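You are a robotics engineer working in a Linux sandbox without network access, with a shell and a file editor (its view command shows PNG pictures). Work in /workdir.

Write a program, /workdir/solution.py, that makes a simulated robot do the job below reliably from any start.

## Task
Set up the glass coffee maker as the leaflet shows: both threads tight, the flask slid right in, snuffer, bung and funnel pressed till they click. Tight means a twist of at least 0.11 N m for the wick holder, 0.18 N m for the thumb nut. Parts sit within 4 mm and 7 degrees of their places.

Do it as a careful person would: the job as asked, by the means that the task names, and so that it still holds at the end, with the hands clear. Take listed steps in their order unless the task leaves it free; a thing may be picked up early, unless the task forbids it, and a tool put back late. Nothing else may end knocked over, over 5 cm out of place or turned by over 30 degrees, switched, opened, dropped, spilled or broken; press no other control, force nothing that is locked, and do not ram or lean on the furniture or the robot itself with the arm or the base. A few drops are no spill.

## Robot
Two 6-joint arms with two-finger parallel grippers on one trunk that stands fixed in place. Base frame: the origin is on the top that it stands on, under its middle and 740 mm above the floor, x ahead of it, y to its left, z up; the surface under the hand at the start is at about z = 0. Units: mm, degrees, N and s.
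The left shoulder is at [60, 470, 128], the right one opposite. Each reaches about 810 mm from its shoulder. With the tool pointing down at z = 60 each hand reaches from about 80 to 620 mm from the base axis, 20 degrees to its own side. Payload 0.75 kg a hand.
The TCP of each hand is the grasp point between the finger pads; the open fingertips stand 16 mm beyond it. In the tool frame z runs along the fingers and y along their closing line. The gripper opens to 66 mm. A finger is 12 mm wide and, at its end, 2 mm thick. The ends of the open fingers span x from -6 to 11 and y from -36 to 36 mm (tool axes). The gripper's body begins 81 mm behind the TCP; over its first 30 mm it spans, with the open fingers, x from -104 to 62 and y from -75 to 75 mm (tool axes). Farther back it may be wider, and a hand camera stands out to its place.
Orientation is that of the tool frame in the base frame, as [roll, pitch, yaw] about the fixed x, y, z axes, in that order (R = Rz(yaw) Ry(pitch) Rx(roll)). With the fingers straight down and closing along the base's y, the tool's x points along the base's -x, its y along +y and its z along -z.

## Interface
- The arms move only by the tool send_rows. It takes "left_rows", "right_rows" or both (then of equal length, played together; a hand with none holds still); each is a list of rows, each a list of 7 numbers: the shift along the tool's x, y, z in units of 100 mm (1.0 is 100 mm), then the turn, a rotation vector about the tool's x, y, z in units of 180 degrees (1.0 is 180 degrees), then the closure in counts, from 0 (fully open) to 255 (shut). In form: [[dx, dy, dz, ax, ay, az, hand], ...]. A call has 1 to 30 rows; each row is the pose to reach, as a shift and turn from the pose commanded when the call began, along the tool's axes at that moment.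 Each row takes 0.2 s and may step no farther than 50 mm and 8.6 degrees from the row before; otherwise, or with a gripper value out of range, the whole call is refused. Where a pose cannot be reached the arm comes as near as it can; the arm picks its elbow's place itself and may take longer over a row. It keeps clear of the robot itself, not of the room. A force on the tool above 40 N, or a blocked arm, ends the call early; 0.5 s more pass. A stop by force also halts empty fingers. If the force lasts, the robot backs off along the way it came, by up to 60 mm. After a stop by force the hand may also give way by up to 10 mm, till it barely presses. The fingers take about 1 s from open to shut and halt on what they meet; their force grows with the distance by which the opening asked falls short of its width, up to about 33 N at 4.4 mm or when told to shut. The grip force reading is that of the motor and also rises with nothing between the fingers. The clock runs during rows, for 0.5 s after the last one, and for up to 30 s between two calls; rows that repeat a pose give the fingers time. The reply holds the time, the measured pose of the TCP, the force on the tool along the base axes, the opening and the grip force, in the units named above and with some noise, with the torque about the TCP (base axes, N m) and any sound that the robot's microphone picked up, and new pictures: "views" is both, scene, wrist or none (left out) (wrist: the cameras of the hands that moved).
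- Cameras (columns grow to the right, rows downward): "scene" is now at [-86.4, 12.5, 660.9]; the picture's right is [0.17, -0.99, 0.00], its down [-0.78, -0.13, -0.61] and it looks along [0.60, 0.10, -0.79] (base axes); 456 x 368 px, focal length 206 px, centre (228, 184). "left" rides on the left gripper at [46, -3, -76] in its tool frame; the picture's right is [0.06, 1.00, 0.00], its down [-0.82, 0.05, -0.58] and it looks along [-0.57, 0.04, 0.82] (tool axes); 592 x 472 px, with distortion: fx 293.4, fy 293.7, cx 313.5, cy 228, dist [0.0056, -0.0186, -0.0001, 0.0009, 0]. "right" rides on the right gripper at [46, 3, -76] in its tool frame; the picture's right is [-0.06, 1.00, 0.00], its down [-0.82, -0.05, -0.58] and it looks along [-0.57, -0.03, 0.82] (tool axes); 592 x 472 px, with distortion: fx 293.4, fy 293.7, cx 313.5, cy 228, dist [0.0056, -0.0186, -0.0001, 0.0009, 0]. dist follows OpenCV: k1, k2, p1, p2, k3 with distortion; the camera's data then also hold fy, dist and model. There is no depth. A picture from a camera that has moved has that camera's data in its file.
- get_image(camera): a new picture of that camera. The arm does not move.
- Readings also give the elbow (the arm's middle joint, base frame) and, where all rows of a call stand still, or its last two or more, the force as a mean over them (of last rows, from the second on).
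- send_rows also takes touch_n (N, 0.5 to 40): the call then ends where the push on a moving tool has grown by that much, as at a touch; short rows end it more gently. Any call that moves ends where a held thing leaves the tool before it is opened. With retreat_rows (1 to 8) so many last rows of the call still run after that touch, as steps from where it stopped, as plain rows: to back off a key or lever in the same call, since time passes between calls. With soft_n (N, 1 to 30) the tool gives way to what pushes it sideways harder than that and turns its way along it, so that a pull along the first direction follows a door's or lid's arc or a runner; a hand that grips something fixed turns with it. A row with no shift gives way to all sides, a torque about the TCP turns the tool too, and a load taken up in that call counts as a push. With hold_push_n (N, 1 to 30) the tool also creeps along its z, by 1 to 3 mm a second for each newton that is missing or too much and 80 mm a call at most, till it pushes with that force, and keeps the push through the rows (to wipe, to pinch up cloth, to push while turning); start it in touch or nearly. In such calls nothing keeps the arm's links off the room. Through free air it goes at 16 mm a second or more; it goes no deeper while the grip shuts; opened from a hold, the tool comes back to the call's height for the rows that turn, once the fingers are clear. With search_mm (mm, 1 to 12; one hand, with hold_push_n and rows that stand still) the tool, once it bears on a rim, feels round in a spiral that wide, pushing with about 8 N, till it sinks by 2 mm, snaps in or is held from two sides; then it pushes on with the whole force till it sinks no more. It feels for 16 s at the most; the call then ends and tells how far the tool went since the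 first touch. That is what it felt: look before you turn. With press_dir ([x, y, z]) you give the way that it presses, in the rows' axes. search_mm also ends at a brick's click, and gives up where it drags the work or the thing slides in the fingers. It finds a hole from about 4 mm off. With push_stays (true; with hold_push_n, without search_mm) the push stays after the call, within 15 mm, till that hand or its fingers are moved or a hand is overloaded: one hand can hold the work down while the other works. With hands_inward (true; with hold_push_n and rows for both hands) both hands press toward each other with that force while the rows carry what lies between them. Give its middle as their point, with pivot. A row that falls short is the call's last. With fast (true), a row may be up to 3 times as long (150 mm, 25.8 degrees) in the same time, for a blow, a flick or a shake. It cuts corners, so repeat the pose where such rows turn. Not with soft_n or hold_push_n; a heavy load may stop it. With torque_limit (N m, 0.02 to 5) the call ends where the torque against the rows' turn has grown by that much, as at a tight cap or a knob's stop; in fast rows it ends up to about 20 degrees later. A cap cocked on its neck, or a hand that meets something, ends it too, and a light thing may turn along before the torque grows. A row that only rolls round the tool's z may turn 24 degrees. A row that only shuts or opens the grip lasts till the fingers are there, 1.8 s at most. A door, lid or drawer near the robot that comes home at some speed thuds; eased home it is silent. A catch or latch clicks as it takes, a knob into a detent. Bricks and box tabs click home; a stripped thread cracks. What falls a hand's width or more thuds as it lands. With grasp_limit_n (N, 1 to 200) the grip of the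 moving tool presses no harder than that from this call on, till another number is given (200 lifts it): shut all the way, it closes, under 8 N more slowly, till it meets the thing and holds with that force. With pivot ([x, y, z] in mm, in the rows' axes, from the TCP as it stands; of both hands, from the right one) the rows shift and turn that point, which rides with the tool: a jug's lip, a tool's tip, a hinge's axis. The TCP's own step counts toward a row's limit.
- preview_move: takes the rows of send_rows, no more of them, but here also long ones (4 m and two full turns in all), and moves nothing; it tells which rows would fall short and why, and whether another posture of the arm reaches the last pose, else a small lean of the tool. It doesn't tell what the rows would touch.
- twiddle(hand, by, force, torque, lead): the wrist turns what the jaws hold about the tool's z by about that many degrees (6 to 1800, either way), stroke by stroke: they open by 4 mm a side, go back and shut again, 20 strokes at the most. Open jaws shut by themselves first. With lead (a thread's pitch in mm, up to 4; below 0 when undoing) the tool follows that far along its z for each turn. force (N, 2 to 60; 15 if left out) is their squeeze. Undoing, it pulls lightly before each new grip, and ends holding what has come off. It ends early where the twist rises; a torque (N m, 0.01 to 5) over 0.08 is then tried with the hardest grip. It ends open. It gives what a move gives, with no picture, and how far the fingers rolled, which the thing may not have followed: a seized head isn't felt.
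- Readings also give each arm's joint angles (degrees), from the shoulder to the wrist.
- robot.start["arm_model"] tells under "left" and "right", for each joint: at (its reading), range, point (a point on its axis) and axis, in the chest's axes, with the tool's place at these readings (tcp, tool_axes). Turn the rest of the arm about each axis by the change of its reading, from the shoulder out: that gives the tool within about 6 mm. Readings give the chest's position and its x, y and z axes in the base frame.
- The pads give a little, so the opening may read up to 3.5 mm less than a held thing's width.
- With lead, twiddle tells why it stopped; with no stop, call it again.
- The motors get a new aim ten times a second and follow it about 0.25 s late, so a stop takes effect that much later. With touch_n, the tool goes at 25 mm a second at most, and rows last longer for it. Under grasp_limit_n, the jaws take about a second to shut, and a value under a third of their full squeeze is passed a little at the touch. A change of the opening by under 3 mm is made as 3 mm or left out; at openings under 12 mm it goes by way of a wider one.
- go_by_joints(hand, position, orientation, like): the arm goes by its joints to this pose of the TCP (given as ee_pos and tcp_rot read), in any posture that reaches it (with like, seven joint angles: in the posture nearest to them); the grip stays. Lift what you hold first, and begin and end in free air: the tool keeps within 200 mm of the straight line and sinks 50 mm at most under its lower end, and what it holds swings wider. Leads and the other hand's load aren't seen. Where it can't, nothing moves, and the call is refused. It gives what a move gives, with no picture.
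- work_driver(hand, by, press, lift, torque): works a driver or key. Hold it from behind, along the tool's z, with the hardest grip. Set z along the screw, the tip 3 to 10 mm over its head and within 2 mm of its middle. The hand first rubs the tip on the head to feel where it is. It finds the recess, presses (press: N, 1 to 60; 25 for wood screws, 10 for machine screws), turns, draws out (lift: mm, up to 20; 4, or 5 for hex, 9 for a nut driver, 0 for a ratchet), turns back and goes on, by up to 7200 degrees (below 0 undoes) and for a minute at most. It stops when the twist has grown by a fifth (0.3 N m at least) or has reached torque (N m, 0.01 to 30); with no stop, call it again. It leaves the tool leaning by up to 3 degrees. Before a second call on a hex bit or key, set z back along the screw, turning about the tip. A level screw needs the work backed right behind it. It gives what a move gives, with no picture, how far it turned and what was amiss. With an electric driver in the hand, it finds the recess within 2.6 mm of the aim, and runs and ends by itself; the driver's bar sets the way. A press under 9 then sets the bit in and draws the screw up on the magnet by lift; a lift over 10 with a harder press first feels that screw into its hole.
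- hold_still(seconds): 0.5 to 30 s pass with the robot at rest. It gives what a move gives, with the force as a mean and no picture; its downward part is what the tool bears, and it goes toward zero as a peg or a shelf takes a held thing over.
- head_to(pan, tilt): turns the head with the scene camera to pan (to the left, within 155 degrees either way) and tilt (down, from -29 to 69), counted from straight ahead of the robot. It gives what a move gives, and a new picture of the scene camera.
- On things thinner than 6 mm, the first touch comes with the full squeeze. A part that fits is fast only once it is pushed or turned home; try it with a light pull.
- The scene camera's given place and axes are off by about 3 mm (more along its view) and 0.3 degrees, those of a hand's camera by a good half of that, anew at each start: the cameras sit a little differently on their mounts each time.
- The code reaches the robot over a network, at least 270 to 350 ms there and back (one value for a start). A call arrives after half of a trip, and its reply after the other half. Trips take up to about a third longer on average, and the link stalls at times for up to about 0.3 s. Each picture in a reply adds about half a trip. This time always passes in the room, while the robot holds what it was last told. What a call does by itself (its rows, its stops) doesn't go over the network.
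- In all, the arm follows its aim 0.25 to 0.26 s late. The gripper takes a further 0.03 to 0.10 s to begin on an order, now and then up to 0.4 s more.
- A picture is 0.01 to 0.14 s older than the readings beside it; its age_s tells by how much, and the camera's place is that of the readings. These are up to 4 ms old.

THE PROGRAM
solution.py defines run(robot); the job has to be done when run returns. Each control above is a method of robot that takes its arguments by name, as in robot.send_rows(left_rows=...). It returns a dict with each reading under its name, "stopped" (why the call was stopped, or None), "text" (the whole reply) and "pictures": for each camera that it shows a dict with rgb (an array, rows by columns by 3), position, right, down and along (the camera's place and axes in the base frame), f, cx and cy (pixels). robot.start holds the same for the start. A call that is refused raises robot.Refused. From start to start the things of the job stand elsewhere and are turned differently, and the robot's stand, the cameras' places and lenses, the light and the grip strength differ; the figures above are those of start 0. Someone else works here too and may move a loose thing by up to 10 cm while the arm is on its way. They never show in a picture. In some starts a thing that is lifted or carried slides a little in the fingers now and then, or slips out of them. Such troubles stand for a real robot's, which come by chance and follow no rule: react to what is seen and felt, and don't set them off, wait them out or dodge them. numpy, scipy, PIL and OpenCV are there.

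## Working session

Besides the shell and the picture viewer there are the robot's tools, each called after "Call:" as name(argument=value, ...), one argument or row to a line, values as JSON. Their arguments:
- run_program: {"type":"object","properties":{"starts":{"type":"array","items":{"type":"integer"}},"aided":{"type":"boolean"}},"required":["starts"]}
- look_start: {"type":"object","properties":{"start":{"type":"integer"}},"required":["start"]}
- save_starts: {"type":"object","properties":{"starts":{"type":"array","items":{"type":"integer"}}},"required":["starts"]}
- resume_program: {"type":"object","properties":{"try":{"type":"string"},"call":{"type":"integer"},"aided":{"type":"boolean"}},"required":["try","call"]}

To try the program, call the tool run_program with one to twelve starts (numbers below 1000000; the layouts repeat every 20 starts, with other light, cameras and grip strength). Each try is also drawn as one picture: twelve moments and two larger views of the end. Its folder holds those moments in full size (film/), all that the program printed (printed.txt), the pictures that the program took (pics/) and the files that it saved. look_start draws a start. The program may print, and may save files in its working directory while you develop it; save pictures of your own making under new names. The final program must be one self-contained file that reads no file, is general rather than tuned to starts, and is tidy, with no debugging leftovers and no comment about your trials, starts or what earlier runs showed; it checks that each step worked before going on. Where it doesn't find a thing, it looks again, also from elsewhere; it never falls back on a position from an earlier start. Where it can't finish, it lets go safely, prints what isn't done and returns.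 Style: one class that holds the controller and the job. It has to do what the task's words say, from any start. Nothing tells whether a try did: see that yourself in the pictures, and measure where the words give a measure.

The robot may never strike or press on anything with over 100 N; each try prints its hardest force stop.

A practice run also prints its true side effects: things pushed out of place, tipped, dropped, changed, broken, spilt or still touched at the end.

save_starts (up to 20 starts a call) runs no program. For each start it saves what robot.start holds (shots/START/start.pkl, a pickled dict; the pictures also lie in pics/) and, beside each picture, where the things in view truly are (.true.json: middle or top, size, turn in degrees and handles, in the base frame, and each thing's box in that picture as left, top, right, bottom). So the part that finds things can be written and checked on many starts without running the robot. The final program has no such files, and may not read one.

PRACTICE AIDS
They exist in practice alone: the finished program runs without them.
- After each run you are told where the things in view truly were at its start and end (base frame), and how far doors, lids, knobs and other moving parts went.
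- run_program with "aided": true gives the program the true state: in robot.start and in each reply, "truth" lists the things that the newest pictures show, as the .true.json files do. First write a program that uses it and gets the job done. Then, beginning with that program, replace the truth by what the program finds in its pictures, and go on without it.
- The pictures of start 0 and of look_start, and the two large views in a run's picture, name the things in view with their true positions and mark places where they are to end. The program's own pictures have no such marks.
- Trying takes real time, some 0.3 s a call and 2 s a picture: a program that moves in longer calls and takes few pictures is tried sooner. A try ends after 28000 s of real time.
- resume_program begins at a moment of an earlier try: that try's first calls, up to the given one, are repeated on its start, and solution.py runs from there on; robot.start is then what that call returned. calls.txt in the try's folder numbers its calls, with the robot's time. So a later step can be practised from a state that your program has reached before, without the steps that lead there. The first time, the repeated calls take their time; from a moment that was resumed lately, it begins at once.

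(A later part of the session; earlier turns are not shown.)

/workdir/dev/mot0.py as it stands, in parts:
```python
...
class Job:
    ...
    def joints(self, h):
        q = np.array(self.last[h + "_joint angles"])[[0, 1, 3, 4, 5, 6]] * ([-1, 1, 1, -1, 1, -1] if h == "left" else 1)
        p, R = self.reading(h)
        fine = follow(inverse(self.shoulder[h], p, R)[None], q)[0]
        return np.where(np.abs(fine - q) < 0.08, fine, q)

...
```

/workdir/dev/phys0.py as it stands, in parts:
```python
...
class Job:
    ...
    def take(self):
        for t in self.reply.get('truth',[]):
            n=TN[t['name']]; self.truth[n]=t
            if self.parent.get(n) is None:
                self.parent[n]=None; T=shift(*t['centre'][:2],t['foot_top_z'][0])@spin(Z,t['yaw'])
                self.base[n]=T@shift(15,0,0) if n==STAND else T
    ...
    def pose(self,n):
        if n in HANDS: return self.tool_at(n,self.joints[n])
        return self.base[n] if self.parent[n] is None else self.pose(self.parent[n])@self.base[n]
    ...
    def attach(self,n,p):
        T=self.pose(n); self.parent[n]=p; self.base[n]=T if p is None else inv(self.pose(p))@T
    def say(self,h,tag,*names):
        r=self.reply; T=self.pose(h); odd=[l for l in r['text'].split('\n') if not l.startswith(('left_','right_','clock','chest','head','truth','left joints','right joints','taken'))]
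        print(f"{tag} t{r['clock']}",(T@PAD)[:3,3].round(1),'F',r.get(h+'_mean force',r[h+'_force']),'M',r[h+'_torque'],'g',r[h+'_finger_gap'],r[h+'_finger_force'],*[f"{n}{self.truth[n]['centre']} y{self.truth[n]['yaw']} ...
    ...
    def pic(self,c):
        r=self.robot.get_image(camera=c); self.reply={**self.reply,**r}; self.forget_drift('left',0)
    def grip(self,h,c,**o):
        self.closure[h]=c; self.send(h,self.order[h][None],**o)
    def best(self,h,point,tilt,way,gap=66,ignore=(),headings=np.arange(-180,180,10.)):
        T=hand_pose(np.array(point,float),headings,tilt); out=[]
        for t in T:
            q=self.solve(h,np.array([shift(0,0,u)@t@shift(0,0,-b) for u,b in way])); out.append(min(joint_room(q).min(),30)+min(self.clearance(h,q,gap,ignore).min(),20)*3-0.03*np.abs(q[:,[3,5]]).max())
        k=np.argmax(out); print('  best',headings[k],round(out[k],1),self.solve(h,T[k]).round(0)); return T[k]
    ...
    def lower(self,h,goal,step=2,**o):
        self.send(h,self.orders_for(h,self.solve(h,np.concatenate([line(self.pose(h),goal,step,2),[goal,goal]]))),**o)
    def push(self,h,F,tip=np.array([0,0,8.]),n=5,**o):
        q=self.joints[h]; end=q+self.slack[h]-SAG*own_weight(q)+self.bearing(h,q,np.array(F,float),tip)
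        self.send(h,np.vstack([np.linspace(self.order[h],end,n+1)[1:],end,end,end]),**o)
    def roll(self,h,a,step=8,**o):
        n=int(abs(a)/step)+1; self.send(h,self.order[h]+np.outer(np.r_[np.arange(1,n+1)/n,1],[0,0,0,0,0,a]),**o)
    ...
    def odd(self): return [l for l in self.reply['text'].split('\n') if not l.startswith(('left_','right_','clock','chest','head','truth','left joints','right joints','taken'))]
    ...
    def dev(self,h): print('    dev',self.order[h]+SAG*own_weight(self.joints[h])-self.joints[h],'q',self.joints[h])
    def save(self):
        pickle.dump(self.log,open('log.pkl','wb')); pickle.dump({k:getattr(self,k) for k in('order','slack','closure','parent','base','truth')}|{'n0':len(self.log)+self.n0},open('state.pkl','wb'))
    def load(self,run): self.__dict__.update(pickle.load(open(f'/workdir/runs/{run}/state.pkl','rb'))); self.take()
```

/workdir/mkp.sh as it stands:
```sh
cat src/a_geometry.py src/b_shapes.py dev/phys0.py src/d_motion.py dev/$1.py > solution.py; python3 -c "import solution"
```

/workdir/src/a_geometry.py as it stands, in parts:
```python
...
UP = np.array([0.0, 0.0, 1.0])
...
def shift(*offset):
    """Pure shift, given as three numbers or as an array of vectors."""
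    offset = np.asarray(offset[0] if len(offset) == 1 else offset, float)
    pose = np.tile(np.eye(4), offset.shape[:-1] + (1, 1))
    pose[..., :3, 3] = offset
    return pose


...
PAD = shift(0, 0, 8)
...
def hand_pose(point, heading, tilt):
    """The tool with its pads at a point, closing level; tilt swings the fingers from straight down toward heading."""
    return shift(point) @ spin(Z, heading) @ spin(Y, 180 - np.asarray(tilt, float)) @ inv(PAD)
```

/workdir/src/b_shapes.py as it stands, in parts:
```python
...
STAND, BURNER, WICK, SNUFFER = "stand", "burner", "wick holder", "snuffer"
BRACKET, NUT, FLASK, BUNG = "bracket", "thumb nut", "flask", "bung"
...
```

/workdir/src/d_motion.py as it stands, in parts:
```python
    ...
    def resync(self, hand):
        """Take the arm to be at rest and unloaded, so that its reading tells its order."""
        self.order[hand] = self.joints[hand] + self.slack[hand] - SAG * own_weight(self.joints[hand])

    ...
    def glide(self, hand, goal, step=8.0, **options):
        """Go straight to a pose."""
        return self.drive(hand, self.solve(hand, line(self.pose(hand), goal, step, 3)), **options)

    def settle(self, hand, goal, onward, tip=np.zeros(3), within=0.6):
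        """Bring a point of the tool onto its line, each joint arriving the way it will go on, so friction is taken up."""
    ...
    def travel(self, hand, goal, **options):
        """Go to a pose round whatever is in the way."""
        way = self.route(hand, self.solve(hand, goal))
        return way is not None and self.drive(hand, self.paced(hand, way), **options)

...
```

Call:
resume_program(
  try="018_start1",
  call=231,
  aided=true,
)

```text
start 1: the program ran to its end; ended at 581 s after 41 calls; force stops 0; side effects: coffee nut is still touched; picture: runs/022_start1/film.png
truly, at the start (base frame, mm): coffee maker stand middle [221.0, -12.0, 104.0], turned 94.0 degrees; spirit burner middle [297.0, -221.0, 18.0], turned 106.0 degrees; flask bracket middle [101.0, -177.0, 10.0], turned 104.0 degrees; coffee flask middle [233.0, 204.0, 63.0], turned 69.0 degrees; filter rod middle [100.0, 288.0, 75.0], turned 57.0 degrees; funnel lid middle [243.0, 323.0, 17.0], turned 119.0 degrees; wick holder middle [354.0, 8.0, 14.0], turned 67.0 degrees; snuffer cap middle [257.0, -321.0, 9.0], turned 61.0 degrees; thumb nut middle [168.0, -379.0, 12.0], turned 70.0 degrees; rubber bung middle [351.0, 95.0, 12.0], turned 110.0 degrees; glass funnel middle [56.0, 221.0, 127.0], turned 57.0 degrees; funnel holder middle [70.0, 248.0, 65.0], turned 57.0 degrees
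truly, at the end (base frame, mm): coffee maker stand middle [221.0, -15.0, 104.0], turned 94.0 degrees; spirit burner middle [220.0, 0.0, 24.0], turned 71.0 degrees; flask bracket middle [222.0, -26.0, 185.0], turned 94.0 degrees; coffee flask middle [233.0, 204.0, 63.0], turned 69.0 degrees; filter rod middle [100.0, 288.0, 75.0], turned 57.0 degrees; funnel lid middle [243.0, 323.0, 17.0], turned 119.0 degrees; wick holder middle [220.0, 0.0, 46.0], turned 0.0 degrees; snuffer cap middle [220.0, 0.0, 57.0], turned 148.0 degrees; thumb nut middle [225.0, -72.0, 213.0], turned -49.0 degrees; rubber bung middle [351.0, 95.0, 12.0], turned 110.0 degrees; glass funnel middle [56.0, 221.0, 127.0], turned 57.0 degrees; funnel holder middle [70.0, 248.0, 65.0], turned 57.0 degrees
26 -0.25] q [ 66.95  13.74  71.54   3.77  92.94 -91.64]
down t557.7 [223.2 -69.8 217.1] F [1.06, 5.81, 2.67] M [-0.35, 0.04, -0.09] g 26.4 32.0 thumb nut[224.0, -70.0, 213.0] y-170.0 t0
    dev [-0.37 -0.5   0.6   0.11 -0.31 -0.05] q [ 66.89  13.62  72.33   3.77  92.39 -91.84]
down t559.7 [223.3 -69.8 217.1] F [2.19, 5.62, 5.61] M [-0.38, 0.04, 0.1] g 26.4 31.7 thumb nut[224.0, -70.0, 213.0] y-170.0 t0
    dev [-0.41 -0.47  1.12  0.12 -0.75  0.15] q [ 66.89  13.53  72.45   3.76  92.24 -91.64]
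roll t564.5 [222.6 -70.4 216.8] F [1.9, 6.4, 5.2] M [-0.15, -0.02, 0.08] g 26.4 31.7 thumb nut[224.0, -70.0, 213.0] y160.0 t0 stand[221.0, -13.0, 104.0] y93.0 t0
    dev [-0.34  0.06  0.34 -0.06  0.16  0.49] q [ 66.88  13.29  72.84   3.9   92.03 -61.93]
roll t566.8 [222.  -71.  216.7] F [-0.2, 2.8, 2.9] M [0.03, -0.2, 0.06] g 26.4 31.6 thumb nut[224.0, -70.0, 213.0] y130.0 t0 stand[221.0, -13.0, 104.0] y93.0 t0
    dev [-0.34  0.1   0.27 -0.12  0.03  0.24] q [ 66.89  13.25  72.91   3.97  92.18 -31.68]
roll t569.2 [221.2 -71.3 216.6] F [-0.8, 1.0, 1.2] M [0.02, -0.18, 0.09] g 26.4 31.9 thumb nut[225.0, -70.0, 213.0] y100.0 t0 stand[221.0, -14.0, 104.0] y94.0 t0
    dev [-0.39  0.16  0.17 -0.17 -0.01  0.28] q [66.93 13.2  73.01  4.06 92.22 -1.72]
roll t571.2 [220.7 -71.  216.7] F [-0.2, 2.4, 1.9] M [-0.04, -0.05, 0.11] g 26.4 32.5 thumb nut[225.0, -71.0, 213.0] y70.0 t0 stand[221.0, -14.0, 104.0] y94.0 t0
    dev [-0.42  0.11  0.25 -0.24 -0.06  0.15] q [66.96 13.25 72.92  4.16 92.27 28.41]
roll t573.4 [220.1 -70.1 216.8] F [0.8, 3.9, 2.1] M [-0.01, -0.04, 0.11] g 26.4 32.3 thumb nut[225.0, -71.0, 213.0] y40.0 t0 stand[221.0, -14.0, 104.0] y94.0 t0
    dev [-0.5   0.09  0.28 -0.3   0.06  0.31] q [67.04 13.26 72.89  4.25 92.13 58.25]
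roll t576.0 [220.4 -69.3 216.5] F [0.2, 3.8, 1.3] M [0.17, 0.01, 0.09] g 26.4 31.6 thumb nut[225.0, -71.0, 213.0] y10.0 t0 stand[221.0, -14.0, 104.0] y94.0 t0
    dev [-0.5   0.1   0.22 -0.31  0.35  0.23] q [67.04 13.25 72.95  4.27 91.83 88.32]
roll t578.4 [221.  -69.3 216.4] F [0.2, 3.5, -0.8] M [0.18, -0.09, 0.1] g 26.4 32.2 thumb nut[225.0, -72.0, 213.0] y-20.0 t0 stand[221.0, -15.0, 104.0] y94.0 t0
    dev [-0.54  0.09  0.19 -0.07  0.42  0.39] q [ 67.08  13.26  72.97   4.02  91.74 118.17]
roll t580.9 [221.9 -69.4 216.4] F [0.1, 3.8, -2.4] M [0.25, -0.17, 0.07] g 26.4 31.9 thumb nut[225.0, -72.0, 213.0] y-49.0 t0 stand[221.0, -15.0, 104.0] y94.0 t0
    dev [-0.42  0.08  0.22 -0.09  0.44  0.58] q [ 66.96  13.27  72.94   4.02  91.71 147.98]
```

```bash
cd /workdir; cut -c1-260 runs/022_start1/printed.txt
```

```text
left t494.0 [220.5 -71.8 238.6] F [-3.4, -5.5, -3.1] M [0.0, -0.09, -0.01] g 36.0 0.0 bracket[221.0, -24.0, 185.0] y93.0 t2 stand[221.0, -13.0, 104.0] y93.0 t0
  best 40.0 47.2 [ 39.  -7. 146.   4.  64.   0.]
at thumb nut t503.1 [ 167.8 -378.5   15.3] F [-0.5, 0.9, 0.7] M [-0.02, -0.05, -0.04] g 46.0 0.1 thumb nut[168.0, -379.0, 12.0] y70.0 t0
shut t504.5 [ 167.1 -378.6   15. ] F [0.14, -0.54, 0.89] M [0.04, -0.04, 0.03] g 26.6 32.3 thumb nut[168.0, -379.0, 12.0] y70.0 t0
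lifted t507.6 [ 168.4 -379.1   86.7] F [-0.2, 0.1, -3.4] M [0.06, -0.02, 0.05] g 26.6 32.1 thumb nut[169.0, -379.0, 82.0] y69.0 t0
   expected [ 168.89 -378.83   71.77]
left t520.2 [ 292.6 -295.5   61. ] F [-0.9, -0.4, -2.5] M [-0.02, -0.08, -0.04] g 46.6 0.1 thumb nut[278.0, -310.0, 12.0] y70.0 t0
  best 40.0 53.9 [ 35.  -3. 136.   4.  45.  -4.]
at thumb nut t531.9 [ 277.2 -310.3   14.9] F [-0.6, 0.6, 0.8] M [-0.03, 0.04, -0.02] g 46.6 0.2 thumb nut[278.0, -310.0, 12.0] y70.0 t0
shut t533.4 [ 277.4 -310.    14.8] F [1.15, 0.0, 1.71] M [0.05, -0.02, 0.03] g 26.4 32.1 thumb nut[278.0, -310.0, 12.0] y69.0 t0
lifted t536.4 [ 278.  -310.4   86.7] F [-0.4, -0.4, -3.5] M [0.04, -0.05, 0.06] g 26.4 32.0 thumb nut[279.0, -310.0, 83.0] y69.0 t1
   expected [ 278.48 -309.96   71.88]
[223.98 -69.92   0.  ]
  best 160.0 77.4 [ 67.  14.  73.   4.  91. -92.]
servo t548.9 [224.3 -69.8 227.3] F [2.4, 6.4, 2.2] M [-0.05, 0.01, -0.06] g 26.4 31.9 thumb nut[225.0, -70.0, 224.0] y-171.0 t1
servo t551.5 [223.2 -69.6 226.9] F [2.9, 6.0, 1.4] M [-0.05, 0.0, 0.04] g 26.4 32.0 thumb nut[224.0, -70.0, 223.0] y-170.0 t1
down t553.8 [223.9 -69.7 222.5] F [3.08, 5.9, 1.98] M [0.04, 0.06, 0.03] g 26.4 32.5 thumb nut[225.0, -70.0, 219.0] y-171.0 t0
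    dev [ 0.34 -0.6   0.58  0.02 -0.21  0.15] q [ 66.82  13.8   71.03   3.77  93.49 -91.64]
down t555.6 [223.1 -69.  220.3] F [2.92, 5.41, 1.32] M [-0.04, 0.04, 0.07] g 26.4 32.1 thumb nut[224.0, -69.0, 217.0] y-170.0 t0
    dev [ 0.22 -0.6   0.73  0.14 -0.26 -0.25] q [ 66.95  13.74  71.54   3.77  92.94 -91.64]
down t557.7 [223.2 -69.8 217.1] F [1.06, 5.81, 2.67] M [-0.35, 0.04, -0.09] g 26.4 32.0 thumb nut[224.0, -70.0, 213.0] y-170.0 t0
    dev [-0.37 -0.5   0.6   0.11 -0.31 -0.05] q [ 66.89  13.62  72.33   3.77  92.39 -91.84]
down t559.7 [223.3 -69.8 217.1] F [2.19, 5.62, 5.61] M [-0.38, 0.04, 0.1] g 26.4 31.7 thumb nut[224.0, -70.0, 213.0] y-170.0 t0
    dev [-0.41 -0.47  1.12  0.12 -0.75  0.15] q [ 66.89  13.53  72.45   3.76  92.24 -91.64]
roll t564.5 [222.6 -70.4 216.8] F [1.9, 6.4, 5.2] M [-0.15, -0.02, 0.08] g 26.4 31.7 thumb nut[224.0, -70.0, 213.0] y160.0 t0 stand[221.0, -13.0, 104.0] y93.0 t0
    dev [-0.34  0.06  0.34 -0.06  0.16  0.49] q [ 66.88  13.29  72.84   3.9   92.03 -61.93]
roll t566.8 [222.  -71.  216.7] F [-0.2, 2.8, 2.9] M [0.03, -0.2, 0.06] g 26.4 31.6 thumb nut[224.0, -70.0, 213.0] y130.0 t0 stand[221.0, -13.0, 104.0] y93.0 t0
    dev [-0.34  0.1   0.27 -0.12  0.03  0.24] q [ 66.89  13.25  72.91   3.97  92.18 -31.68]
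roll t569.2 [221.2 -71.3 216.6] F [-0.8, 1.0, 1.2] M [0.02, -0.18, 0.09] g 26.4 31.9 thumb nut[225.0, -70.0, 213.0] y100.0 t0 stand[221.0, -14.0, 104.0] y94.0 t0
    dev [-0.39  0.16  0.17 -0.17 -0.01  0.28] q [66.93 13.2  73.01  4.06 92.22 -1.72]
roll t571.2 [220.7 -71.  216.7] F [-0.2, 2.4, 1.9] M [-0.04, -0.05, 0.11] g 26.4 32.5 thumb nut[225.0, -71.0, 213.0] y70.0 t0 stand[221.0, -14.0, 104.0] y94.0 t0
    dev [-0.42  0.11  0.25 -0.24 -0.06  0.15] q [66.96 13.25 72.92  4.16 92.27 28.41]
roll t573.4 [220.1 -70.1 216.8] F [0.8, 3.9, 2.1] M [-0.01, -0.04, 0.11] g 26.4 32.3 thumb nut[225.0, -71.0, 213.0] y40.0 t0 stand[221.0, -14.0, 104.0] y94.0 t0
    dev [-0.5   0.09  0.28 -0.3   0.06  0.31] q [67.04 13.26 72.89  4.25 92.13 58.25]
roll t576.0 [220.4 -69.3 216.5] F [0.2, 3.8, 1.3] M [0.17, 0.01, 0.09] g 26.4 31.6 thumb nut[225.0, -71.0, 213.0] y10.0 t0 stand[221.0, -14.0, 104.0] y94.0 t0
    dev [-0.5   0.1   0.22 -0.31  0.35  0.23] q [67.04 13.25 72.95  4.27 91.83 88.32]
roll t578.4 [221.  -69.3 216.4] F [0.2, 3.5, -0.8] M [0.18, -0.09, 0.1] g 26.4 32.2 thumb nut[225.0, -72.0, 213.0] y-20.0 t0 stand[221.0, -15.0, 104.0] y94.0 t0
    dev [-0.54  0.09  0.19 -0.07  0.42  0.39] q [ 67.08  13.26  72.97   4.02  91.74 118.17]
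roll t580.9 [221.9 -69.4 216.4] F [0.1, 3.8, -2.4] M [0.25, -0.17, 0.07] g 26.4 31.9 thumb nut[225.0, -72.0, 213.0] y-49.0 t0 stand[221.0, -15.0, 104.0] y94.0 t0
    dev [-0.42  0.08  0.22 -0.09  0.44  0.58] q [ 66.96  13.27  72.94   4.02  91.71 147.98]
```

```bash
cd /workdir && tail -2 runs/022_start1/calls.txt | cut -c1-150; cat > dev/e7.py <<'EOF'

def run(robot):
    j=Job(robot); h='right'; j.load('022_start1'); z=216.3
    try:
        for k in range(9):
            j.push(h,[0,0,0],n=2); j.grip(h,int(255*(1-42/66))); j.resync(h)
            c=np.r_[np.array(j.truth[NUT]['centre'][:2])+[-2.7,.9],j.truth[NUT]['centre'][2]+3.5]
            j.roll(h,-150-j.joints[h][5],step=7); j.resync(h); G=hand_pose(c,j.joints[h][0]+150,0)
            j.settle(h,G,-UP,within=.7); j.grip(h,255,views='wrist'); j.say(h,'shut',NUT,STAND); j.push(h,[0,0,-5],n=2)
            for i in range(5):
                j.roll(h,60,step=7,views='wrist' if k>4 else 'none'); r=j.reply
                print('  %.0f d5 %.2f'%(j.joints[h][5],j.order[h][5]-j.joints[h][5]),r['right_torque'][2],r['right_force'],'z%.1f'%(j.pose(h)@PAD)[2,3],r['right_finger_gap'],[j.truth[n]['yaw'] for n in(NUT,BRACKET,STAND)] if k>4 else '',*j.odd())
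                if j.order[h][5]-j.joints[h][5]>0.75 and abs(r['right_torque'][2])>.2: return
            j.pic(h)
    finally: j.save()
EOF
sh mkp.sh e7
```

```text
271 578.4 s send_rows
272 580.9 s send_rows
```

Call:
resume_program(
  try="022_start1",
  call=272,
  aided=true,
)

```text
start 1: the program ran to its end; ended at 867 s after 110 calls; force stops 0; side effects: coffee nut is still touched; picture: runs/023_start1/film.png
truly, at the start (base frame, mm): coffee maker stand middle [221.0, -12.0, 104.0], turned 94.0 degrees; spirit burner middle [297.0, -221.0, 18.0], turned 106.0 degrees; flask bracket middle [101.0, -177.0, 10.0], turned 104.0 degrees; coffee flask middle [233.0, 204.0, 63.0], turned 69.0 degrees; filter rod middle [100.0, 288.0, 75.0], turned 57.0 degrees; funnel lid middle [243.0, 323.0, 17.0], turned 119.0 degrees; wick holder middle [354.0, 8.0, 14.0], turned 67.0 degrees; snuffer cap middle [257.0, -321.0, 9.0], turned 61.0 degrees; thumb nut middle [168.0, -379.0, 12.0], turned 70.0 degrees; rubber bung middle [351.0, 95.0, 12.0], turned 110.0 degrees; glass funnel middle [56.0, 221.0, 127.0], turned 57.0 degrees; funnel holder middle [70.0, 248.0, 65.0], turned 57.0 degrees
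truly, at the end (base frame, mm): coffee maker stand middle [182.0, -48.0, 104.0], turned 141.0 degrees; spirit burner middle [171.0, -39.0, 24.0], turned 118.0 degrees; flask bracket middle [192.0, -55.0, 186.0], turned 140.0 degrees; coffee flask middle [233.0, 204.0, 63.0], turned 69.0 degrees; filter rod middle [100.0, 288.0, 75.0], turned 57.0 degrees; funnel lid middle [243.0, 323.0, 17.0], turned 119.0 degrees; wick holder middle [171.0, -39.0, 46.0], turned 48.0 degrees; snuffer cap middle [171.0, -39.0, 57.0], turned -165.0 degrees; thumb nut middle [227.0, -84.0, 207.0], turned -150.0 degrees; rubber bung middle [351.0, 95.0, 12.0], turned 110.0 degrees; glass funnel middle [56.0, 221.0, 127.0], turned 57.0 degrees; funnel holder middle [70.0, 248.0, 65.0], turned 57.0 degrees
 nut[225.0, -73.0, 211.0] y71.0 t0 stand[225.0, -16.0, 104.0] y90.0 t0
  -89 d5 0.60 0.1 [0.5, 4.5, 4.1] z215.5 26.4 
  -28 d5 0.49 0.1 [1.0, 3.3, 3.0] z215.4 26.4 
  31 d5 0.55 0.09 [-1.2, -0.1, 1.3] z215.3 26.4 
  92 d5 0.29 0.07 [-1.0, 1.8, 0.7] z215.2 26.4 
  151 d5 0.57 0.1 [1.8, 5.8, 5.5] z214.7 26.4 
shut t712.0 [221.4 -72.1 212.8] F [0.33, 4.03, 1.36] M [-0.26, -0.05, 0.04] g 26.4 32.1 thumb nut[225.0, -73.0, 210.0] y131.0 t0 stand[225.0, -16.0, 104.0] y90.0 t0
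  -89 d5 0.30 0.06 [0.2, 2.9, 1.3] z212.6 26.4 
  -29 d5 0.38 0.08 [1.3, 4.3, 2.1] z212.4 26.4 
  31 d5 0.03 0.06 [1.7, 4.1, 3.7] z212.3 26.4 
  91 d5 0.35 0.11 [1.7, 4.5, 3.1] z212.1 26.4 
  151 d5 0.04 0.11 [-1.1, 0.1, -0.6] z211.9 26.4 
shut t748.0 [221.3 -72.4 213.3] F [1.18, 3.59, 0.27] M [-0.13, -0.12, 0.08] g 26.4 32.0 thumb nut[224.0, -73.0, 209.0] y-169.0 t0 stand[227.0, -16.0, 104.0] y87.0 t0
  -89 d5 0.61 0.11 [0.4, 2.7, 3.3] z213.1 26.4 
  -28 d5 0.37 0.11 [1.5, 3.9, 3.8] z213.0 26.4 
  31 d5 0.71 0.08 [0.1, 3.1, 2.7] z212.8 26.4 
  91 d5 0.69 0.08 [0.3, 2.6, 1.2] z212.6 26.4 
  152 d5 0.54 0.07 [-0.2, 3.8, 1.2] z212.4 26.4 
shut t782.1 [221.1 -72.9 211.7] F [1.53, 5.33, 1.75] M [-0.32, -0.16, 0.08] g 26.4 32.3 thumb nut[224.0, -74.0, 209.0] y-109.0 t0 stand[229.0, -17.0, 104.0] y85.0 t0
  -89 d5 0.37 0.07 [0.7, 3.9, 2.6] z211.6 26.4 [-169.0, 85.0, 85.0]
  -29 d5 0.22 0.08 [1.2, 4.4, 0.1] z211.4 26.4 [131.0, 85.0, 85.0]
  31 d5 0.14 0.08 [2.2, 5.8, 3.4] z211.3 26.4 [71.0, 85.0, 85.0]
  91 d5 0.28 0.06 [0.0, 1.3, -0.1] z211.2 26.4 [11.0, 84.0, 84.0]
  151 d5 0.42 0.03 [-0.1, 1.1, 1.0] z211.0 26.4 [-49.0, 84.0, 84.0]
shut t819.1 [220.9 -73.7 212.1] F [1.53, 6.07, 1.08] M [-0.13, -0.08, 0.0] g 26.4 32.0 thumb nut[223.0, -75.0, 208.0] y-49.0 t0 stand[229.0, -18.0, 104.0] y84.0 t0
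  -88 d5 0.29 0.08 [2.0, 6.2, 3.9] z211.9 26.4 [-109.0, 83.0, 84.0]
  -29 d5 0.55 0.12 [1.5, 5.2, 3.4] z211.8 26.4 [-168.0, 83.0, 84.0]
  32 d5 0.20 0.1 [0.9, 2.6, 0.5] z211.6 26.4 [132.0, 49.0, 49.0]
  92 d5 0.39 0.22 [2.3, 0.7, -0.6] z211.6 26.4 [75.0, -8.0, -7.0]
  151 d5 0.66 0.24 [1.7, -2.4, 1.8] z211.7 26.4 [16.0, -66.0, -65.0]
shut t856.0 [230.1 -83.  209.9] F [1.99, 5.17, 0.99] M [0.06, 0.09, 0.08] g 26.4 31.8 thumb nut[232.0, -84.0, 207.0] y16.0 t0 stand[256.0, -136.0, 104.0] y-65.0 t0
  -89 d5 0.56 0.19 [0.4, -3.6, -0.1] z209.6 26.4 [-31.0, -101.0, -101.0]
  -29 d5 0.57 0.26 [-1.7, -2.1, 0.6] z209.7 26.4 [-91.0, -161.0, -160.0]
  31 d5 0.76 0.21 [-4.0, -0.4, 0.0] z209.5 26.4 [-150.0, 140.0, 141.0]
```

```bash
cd /workdir; cut -c1-220 runs/023_start1/printed.txt;  tail -1 runs/023_start1/calls.txt
```

```text
shut t600.1 [223.3 -69.5 216.4] F [1.46, 5.0, 0.97] M [-0.08, 0.04, 0.0] g 26.4 31.9 thumb nut[225.0, -71.0, 213.0] y-50.0 t0 stand[221.0, -14.0, 104.0] y94.0 t0
  -89 d5 0.41 0.08 [-0.4, 0.6, 2.0] z216.3 26.4 
  -29 d5 0.22 0.08 [-2.0, 0.0, 0.0] z216.3 26.4 
  31 d5 0.39 0.08 [-1.2, 0.4, 0.2] z216.1 26.4 
  91 d5 0.43 0.1 [-0.8, 0.7, -1.4] z215.9 26.4 
  151 d5 0.50 0.08 [-1.3, 0.7, 0.1] z215.7 26.4 
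shut t638.0 [222.4 -71.2 215.5] F [1.27, 4.82, 0.8] M [0.05, -0.15, 0.0] g 26.4 32.0 thumb nut[225.0, -72.0, 212.0] y11.0 t0 stand[222.0, -15.0, 104.0] y93.0 t0
  -88 d5 0.36 0.08 [0.7, 1.7, -0.8] z215.4 26.4 
  -28 d5 0.27 0.1 [1.9, 5.5, 3.3] z215.4 26.4 
  32 d5 0.35 0.1 [0.9, 4.8, 2.1] z215.3 26.4 
  91 d5 0.57 0.07 [0.8, 2.3, 1.0] z215.1 26.4 
  151 d5 0.53 0.09 [-1.2, 1.3, 0.2] z214.9 26.4 
shut t674.0 [222.1 -71.5 215.7] F [1.03, 4.76, 1.32] M [-0.18, -0.03, 0.05] g 26.4 31.5 thumb nut[225.0, -73.0, 211.0] y71.0 t0 stand[225.0, -16.0, 104.0] y90.0 t0
  -89 d5 0.60 0.1 [0.5, 4.5, 4.1] z215.5 26.4 
  -28 d5 0.49 0.1 [1.0, 3.3, 3.0] z215.4 26.4 
  31 d5 0.55 0.09 [-1.2, -0.1, 1.3] z215.3 26.4 
  92 d5 0.29 0.07 [-1.0, 1.8, 0.7] z215.2 26.4 
  151 d5 0.57 0.1 [1.8, 5.8, 5.5] z214.7 26.4 
shut t712.0 [221.4 -72.1 212.8] F [0.33, 4.03, 1.36] M [-0.26, -0.05, 0.04] g 26.4 32.1 thumb nut[225.0, -73.0, 210.0] y131.0 t0 stand[225.0, -16.0, 104.0] y90.0 t0
  -89 d5 0.30 0.06 [0.2, 2.9, 1.3] z212.6 26.4 
  -29 d5 0.38 0.08 [1.3, 4.3, 2.1] z212.4 26.4 
  31 d5 0.03 0.06 [1.7, 4.1, 3.7] z212.3 26.4 
  91 d5 0.35 0.11 [1.7, 4.5, 3.1] z212.1 26.4 
  151 d5 0.04 0.11 [-1.1, 0.1, -0.6] z211.9 26.4 
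shut t748.0 [221.3 -72.4 213.3] F [1.18, 3.59, 0.27] M [-0.13, -0.12, 0.08] g 26.4 32.0 thumb nut[224.0, -73.0, 209.0] y-169.0 t0 stand[227.0, -16.0, 104.0] y87.0 t0
  -89 d5 0.61 0.11 [0.4, 2.7, 3.3] z213.1 26.4 
  -28 d5 0.37 0.11 [1.5, 3.9, 3.8] z213.0 26.4 
  31 d5 0.71 0.08 [0.1, 3.1, 2.7] z212.8 26.4 
  91 d5 0.69 0.08 [0.3, 2.6, 1.2] z212.6 26.4 
  152 d5 0.54 0.07 [-0.2, 3.8, 1.2] z212.4 26.4 
shut t782.1 [221.1 -72.9 211.7] F [1.53, 5.33, 1.75] M [-0.32, -0.16, 0.08] g 26.4 32.3 thumb nut[224.0, -74.0, 209.0] y-109.0 t0 stand[229.0, -17.0, 104.0] y85.0 t0
  -89 d5 0.37 0.07 [0.7, 3.9, 2.6] z211.6 26.4 [-169.0, 85.0, 85.0]
  -29 d5 0.22 0.08 [1.2, 4.4, 0.1] z211.4 26.4 [131.0, 85.0, 85.0]
  31 d5 0.14 0.08 [2.2, 5.8, 3.4] z211.3 26.4 [71.0, 85.0, 85.0]
  91 d5 0.28 0.06 [0.0, 1.3, -0.1] z211.2 26.4 [11.0, 84.0, 84.0]
  151 d5 0.42 0.03 [-0.1, 1.1, 1.0] z211.0 26.4 [-49.0, 84.0, 84.0]
shut t819.1 [220.9 -73.7 212.1] F [1.53, 6.07, 1.08] M [-0.13, -0.08, 0.0] g 26.4 32.0 thumb nut[223.0, -75.0, 208.0] y-49.0 t0 stand[229.0, -18.0, 104.0] y84.0 t0
  -88 d5 0.29 0.08 [2.0, 6.2, 3.9] z211.9 26.4 [-109.0, 83.0, 84.0]
  -29 d5 0.55 0.12 [1.5, 5.2, 3.4] z211.8 26.4 [-168.0, 83.0, 84.0]
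  32 d5 0.20 0.1 [0.9, 2.6, 0.5] z211.6 26.4 [132.0, 49.0, 49.0]
  92 d5 0.39 0.22 [2.3, 0.7, -0.6] z211.6 26.4 [75.0, -8.0, -7.0]
  151 d5 0.66 0.24 [1.7, -2.4, 1.8] z211.7 26.4 [16.0, -66.0, -65.0]
shut t856.0 [230.1 -83.  209.9] F [1.99, 5.17, 0.99] M [0.06, 0.09, 0.08] g 26.4 31.8 thumb nut[232.0, -84.0, 207.0] y16.0 t0 stand[256.0, -136.0, 104.0] y-65.0 t0
  -89 d5 0.56 0.19 [0.4, -3.6, -0.1] z209.6 26.4 [-31.0, -101.0, -101.0]
  -29 d5 0.57 0.26 [-1.7, -2.1, 0.6] z209.7 26.4 [-91.0, -161.0, -160.0]
  31 d5 0.76 0.21 [-4.0, -0.4, 0.0] z209.5 26.4 [-150.0, 140.0, 141.0]
382 866.9 s send_rows
```

```bash
cd /workdir && sed -n '358,378p' runs/023_start1/calls.txt | tr '\n' ';'
cat > dev/e8.py <<'EOF'

def run(robot):
    j=Job(robot); h='right'; j.load('023_start1'); j.resync(h); j.closure[h]=255
    try:
        j.grip(h,int(255*(1-42/66)),views='both'); j.resync(h); j.attach(NUT,None); j.take()
        S=j.pose(STAND); p=(S@[46,0,11.7,1])[:3]; j.closure['left']=255; j.gap['left']=0
        T=j.best('left',p+[0,0,14],35,[(0,0),(20,0),(50,0)],0,[STAND]); 
        T=shift(p-(T@[0,0,16,1])[:3])@T
        assert j.travel('left',shift(0,0,40)@T,views='both'); j.glide('left',shift(0,0,8)@T); j.settle('left',shift(0,0,5)@T,-UP,np.array([0,0,16.]))
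        j.lower('left',shift(0,0,-3)@T); j.push('left',[0,0,-15],np.array([0,0,16.]),views='both'); j.say('left','press',STAND); j.dev('left')
        for k in range(2):
            c=np.r_[np.array(j.truth[NUT]['centre'][:2])+[-2.7,.9],j.truth[NUT]['centre'][2]+3.5]
            j.roll(h,-100-j.joints[h][5],step=7); j.resync(h); G=hand_pose(c,j.joints[h][0]+100,0)
            j.settle(h,G,-UP,within=.7); j.grip(h,255,views='wrist'); j.say(h,'shut',NUT,STAND); j.push(h,[0,0,-3],n=2)
            for i in range(14 if k==0 else 5):
                j.roll(h,8,step=3,views='wrist'); r=j.reply
                print('  %.0f d5 %.2f'%(j.joints[h][5],j.order[h][5]-j.joints[h][5]),r['right_torque'][2],r['right_force'],'z%.1f'%(j.pose(h)@PAD)[2,3],r['right_finger_gap'],[j.truth[n]['yaw'] for n in(NUT,BRACKET,STAND)],*j.odd())
            j.push(h,[0,0,0],n=2); j.grip(h,int(255*(1-42/66))); j.resync(h)
        j.glide(h,shift(0,0,60)@j.pose(h),views='both'); j.push('left',[0,0,0]); j.glide('left',shift(0,0,40)@T,views='both'); j.say(h,'end',NUT,STAND,BRACKET)
    finally: j.save()
EOF
sh mkp.sh e8
```

```text
358 801.6 s send_rows;359 803.0 s send_rows;360 809.9 s send_rows;361 813.5 s send_rows;362 815.6 s send_rows;363 817.6 s send_rows;364 819.1 s send_rows;365 821.1 s send_rows;366 823.9 s send_rows;367 827.0 s send_rows;368 830.0 s send_rows;369 833.0 s send_rows;370 836.0 s send_rows;371 836.5 s get_image;372 838.5 s send_rows;373 839.8 s send_rows;374 846.8 s send_rows;375 850.6 s send_rows;376 852.7 s send_rows;377 854.8 s send_rows;378 856.0 s send_rows;
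```

Call:
resume_program(
  try="023_start1",
  call=367,
  aided=true,
)

```text
start 1: the program ran to its end; ended at 925 s after 46 calls; force stops 0; side effects: none; picture: runs/024_start1/film.png
truly, at the start (base frame, mm): coffee maker stand middle [221.0, -12.0, 104.0], turned 94.0 degrees; spirit burner middle [297.0, -221.0, 18.0], turned 106.0 degrees; flask bracket middle [101.0, -177.0, 10.0], turned 104.0 degrees; coffee flask middle [233.0, 204.0, 63.0], turned 69.0 degrees; filter rod middle [100.0, 288.0, 75.0], turned 57.0 degrees; funnel lid middle [243.0, 323.0, 17.0], turned 119.0 degrees; wick holder middle [354.0, 8.0, 14.0], turned 67.0 degrees; snuffer cap middle [257.0, -321.0, 9.0], turned 61.0 degrees; thumb nut middle [168.0, -379.0, 12.0], turned 70.0 degrees; rubber bung middle [351.0, 95.0, 12.0], turned 110.0 degrees; glass funnel middle [56.0, 221.0, 127.0], turned 57.0 degrees; funnel holder middle [70.0, 248.0, 65.0], turned 57.0 degrees
truly, at the end (base frame, mm): coffee maker stand middle [230.0, -18.0, 104.0], turned 83.0 degrees; spirit burner middle [231.0, -4.0, 24.0], turned 61.0 degrees; flask bracket middle [229.0, -29.0, 186.0], turned 83.0 degrees; coffee flask middle [233.0, 204.0, 63.0], turned 69.0 degrees; filter rod middle [100.0, 288.0, 75.0], turned 57.0 degrees; funnel lid middle [243.0, 323.0, 17.0], turned 119.0 degrees; wick holder middle [231.0, -4.0, 46.0], turned -10.0 degrees; snuffer cap middle [231.0, -4.0, 56.0], turned 138.0 degrees; thumb nut middle [223.0, -75.0, 207.0], turned 90.0 degrees; glass funnel middle [56.0, 221.0, 127.0], turned 57.0 degrees; funnel holder middle [70.0, 248.0, 65.0], turned 57.0 degrees; leaflet middle [-205.0, 25.0, 133.0], turned 96.0 degrees
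  best -150.0 20.5 [-54.  32.  90. -36.  69. 111.]
press t853.2 [238.8  46.2  23.3] F [-1.78, -1.91, 25.58] M [-0.06, 0.2, 0.08] g 0.0 25.1 stand[229.0, -18.0, 104.0] y84.0 t0
    dev [ 0.44  2.46  1.34  2.51 -0.61  0.12] q [-53.58  31.55  89.9  -34.24  68.47 111.92]
shut t862.1 [220.8 -73.7 212.5] F [1.46, 4.45, 0.83] M [-0.07, -0.04, 0.0] g 26.8 32.2 thumb nut[223.0, -75.0, 208.0] y-169.0 t0 stand[230.0, -18.0, 104.0] y84.0 t0
  -91 d5 0.55 0.14 [1.5, 5.0, 1.9] z212.5 26.8 [-176.0, 83.0, 84.0]
  -82 d5 0.46 0.17 [2.1, 5.9, 1.8] z212.5 26.8 [176.0, 83.0, 84.0]
  -75 d5 0.79 0.26 [2.2, 5.6, 2.2] z212.5 26.8 [168.0, 83.0, 84.0]
  -67 d5 1.01 0.35 [2.0, 3.7, -0.7] z212.5 26.6 [161.0, 83.0, 84.0]
  -59 d5 1.12 0.37 [1.3, 3.9, -0.3] z212.5 26.4 [160.0, 83.0, 84.0]
  -51 d5 1.36 0.49 [1.7, 4.0, 0.8] z212.4 26.4 [156.0, 83.0, 84.0]
  -43 d5 1.07 0.45 [1.9, 2.0, -0.1] z212.5 26.4 [153.0, 83.0, 84.0]
  -35 d5 0.80 0.36 [0.9, 2.0, 0.5] z212.3 26.4 [152.0, 83.0, 84.0]
  -27 d5 1.03 0.41 [-0.2, 1.2, -0.5] z212.3 26.4 [152.0, 83.0, 84.0]
  -19 d5 1.09 0.49 [-1.3, 0.8, 1.8] z212.3 26.4 [152.0, 83.0, 84.0]
  -10 d5 0.38 0.14 [-0.9, -1.5, 1.1] z212.4 26.2 [149.0, 83.0, 83.0]
  -3 d5 0.72 0.15 [-0.9, -1.7, 1.4] z212.5 26.0 [144.0, 83.0, 83.0]
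  5 d5 0.90 0.14 [-2.5, -3.3, 0.3] z212.4 26.0 [137.0, 83.0, 83.0]
  13 d5 0.60 0.19 [-2.0, -1.2, 0.3] z212.3 26.0 [129.0, 83.0, 84.0]
shut t902.8 [220.9 -73.8 211. ] F [2.11, 6.24, 0.93] M [0.01, 0.06, 0.08] g 26.6 32.3 thumb nut[223.0, -75.0, 207.0] y129.0 t0 stand[230.0, -18.0, 104.0] y83.0 t0
  -91 d5 0.81 0.24 [1.5, 5.4, 2.4] z210.9 26.6 [122.0, 83.0, 83.0]
  -83 d5 0.72 0.22 [1.3, 4.7, 0.1] z210.9 26.6 [114.0, 83.0, 83.0]
  -75 d5 0.74 0.23 [1.4, 3.8, 2.5] z210.9 26.6 [106.0, 83.0, 83.0]
  -67 d5 0.64 0.2 [0.2, 3.2, -0.1] z210.8 26.6 [98.0, 83.0, 83.0]
  -59 d5 0.66 0.25 [1.4, 3.9, -0.5] z210.8 26.4 [90.0, 82.0, 83.0]
end t924.6 [221.5 -74.2 270.8] F [-1.4, -3.7, -2.4] M [0.02, -0.04, -0.09] g 42.4 0.0 thumb nut[223.0, -75.0, 207.0] y90.0 t0 stand[230.0, -18.0, 104.0] y83.0 t0 bracket[229.0, -29.0, 186.0] y83.0 t0
```

```bash
cd /workdir; cut -c1-220 runs/024_start1/printed.txt;  tail -1 runs/024_start1/calls.txt
```

```text
  best -150.0 20.5 [-54.  32.  90. -36.  69. 111.]
press t853.2 [238.8  46.2  23.3] F [-1.78, -1.91, 25.58] M [-0.06, 0.2, 0.08] g 0.0 25.1 stand[229.0, -18.0, 104.0] y84.0 t0
    dev [ 0.44  2.46  1.34  2.51 -0.61  0.12] q [-53.58  31.55  89.9  -34.24  68.47 111.92]
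shut t862.1 [220.8 -73.7 212.5] F [1.46, 4.45, 0.83] M [-0.07, -0.04, 0.0] g 26.8 32.2 thumb nut[223.0, -75.0, 208.0] y-169.0 t0 stand[230.0, -18.0, 104.0] y84.0 t0
  -91 d5 0.55 0.14 [1.5, 5.0, 1.9] z212.5 26.8 [-176.0, 83.0, 84.0]
  -82 d5 0.46 0.17 [2.1, 5.9, 1.8] z212.5 26.8 [176.0, 83.0, 84.0]
  -75 d5 0.79 0.26 [2.2, 5.6, 2.2] z212.5 26.8 [168.0, 83.0, 84.0]
  -67 d5 1.01 0.35 [2.0, 3.7, -0.7] z212.5 26.6 [161.0, 83.0, 84.0]
  -59 d5 1.12 0.37 [1.3, 3.9, -0.3] z212.5 26.4 [160.0, 83.0, 84.0]
  -51 d5 1.36 0.49 [1.7, 4.0, 0.8] z212.4 26.4 [156.0, 83.0, 84.0]
  -43 d5 1.07 0.45 [1.9, 2.0, -0.1] z212.5 26.4 [153.0, 83.0, 84.0]
  -35 d5 0.80 0.36 [0.9, 2.0, 0.5] z212.3 26.4 [152.0, 83.0, 84.0]
  -27 d5 1.03 0.41 [-0.2, 1.2, -0.5] z212.3 26.4 [152.0, 83.0, 84.0]
  -19 d5 1.09 0.49 [-1.3, 0.8, 1.8] z212.3 26.4 [152.0, 83.0, 84.0]
  -10 d5 0.38 0.14 [-0.9, -1.5, 1.1] z212.4 26.2 [149.0, 83.0, 83.0]
  -3 d5 0.72 0.15 [-0.9, -1.7, 1.4] z212.5 26.0 [144.0, 83.0, 83.0]
  5 d5 0.90 0.14 [-2.5, -3.3, 0.3] z212.4 26.0 [137.0, 83.0, 83.0]
  13 d5 0.60 0.19 [-2.0, -1.2, 0.3] z212.3 26.0 [129.0, 83.0, 84.0]
shut t902.8 [220.9 -73.8 211. ] F [2.11, 6.24, 0.93] M [0.01, 0.06, 0.08] g 26.6 32.3 thumb nut[223.0, -75.0, 207.0] y129.0 t0 stand[230.0, -18.0, 104.0] y83.0 t0
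  -91 d5 0.81 0.24 [1.5, 5.4, 2.4] z210.9 26.6 [122.0, 83.0, 83.0]
  -83 d5 0.72 0.22 [1.3, 4.7, 0.1] z210.9 26.6 [114.0, 83.0, 83.0]
  -75 d5 0.74 0.23 [1.4, 3.8, 2.5] z210.9 26.6 [106.0, 83.0, 83.0]
  -67 d5 0.64 0.2 [0.2, 3.2, -0.1] z210.8 26.6 [98.0, 83.0, 83.0]
  -59 d5 0.66 0.25 [1.4, 3.9, -0.5] z210.8 26.4 [90.0, 82.0, 83.0]
end t924.6 [221.5 -74.2 270.8] F [-1.4, -3.7, -2.4] M [0.02, -0.04, -0.09] g 42.4 0.0 thumb nut[223.0, -75.0, 207.0] y90.0 t0 stand[230.0, -18.0, 104.0] y83.0 t0 bracket[229.0, -29.0, 186.0] y83.0 t0
413 924.6 s send_rows
```

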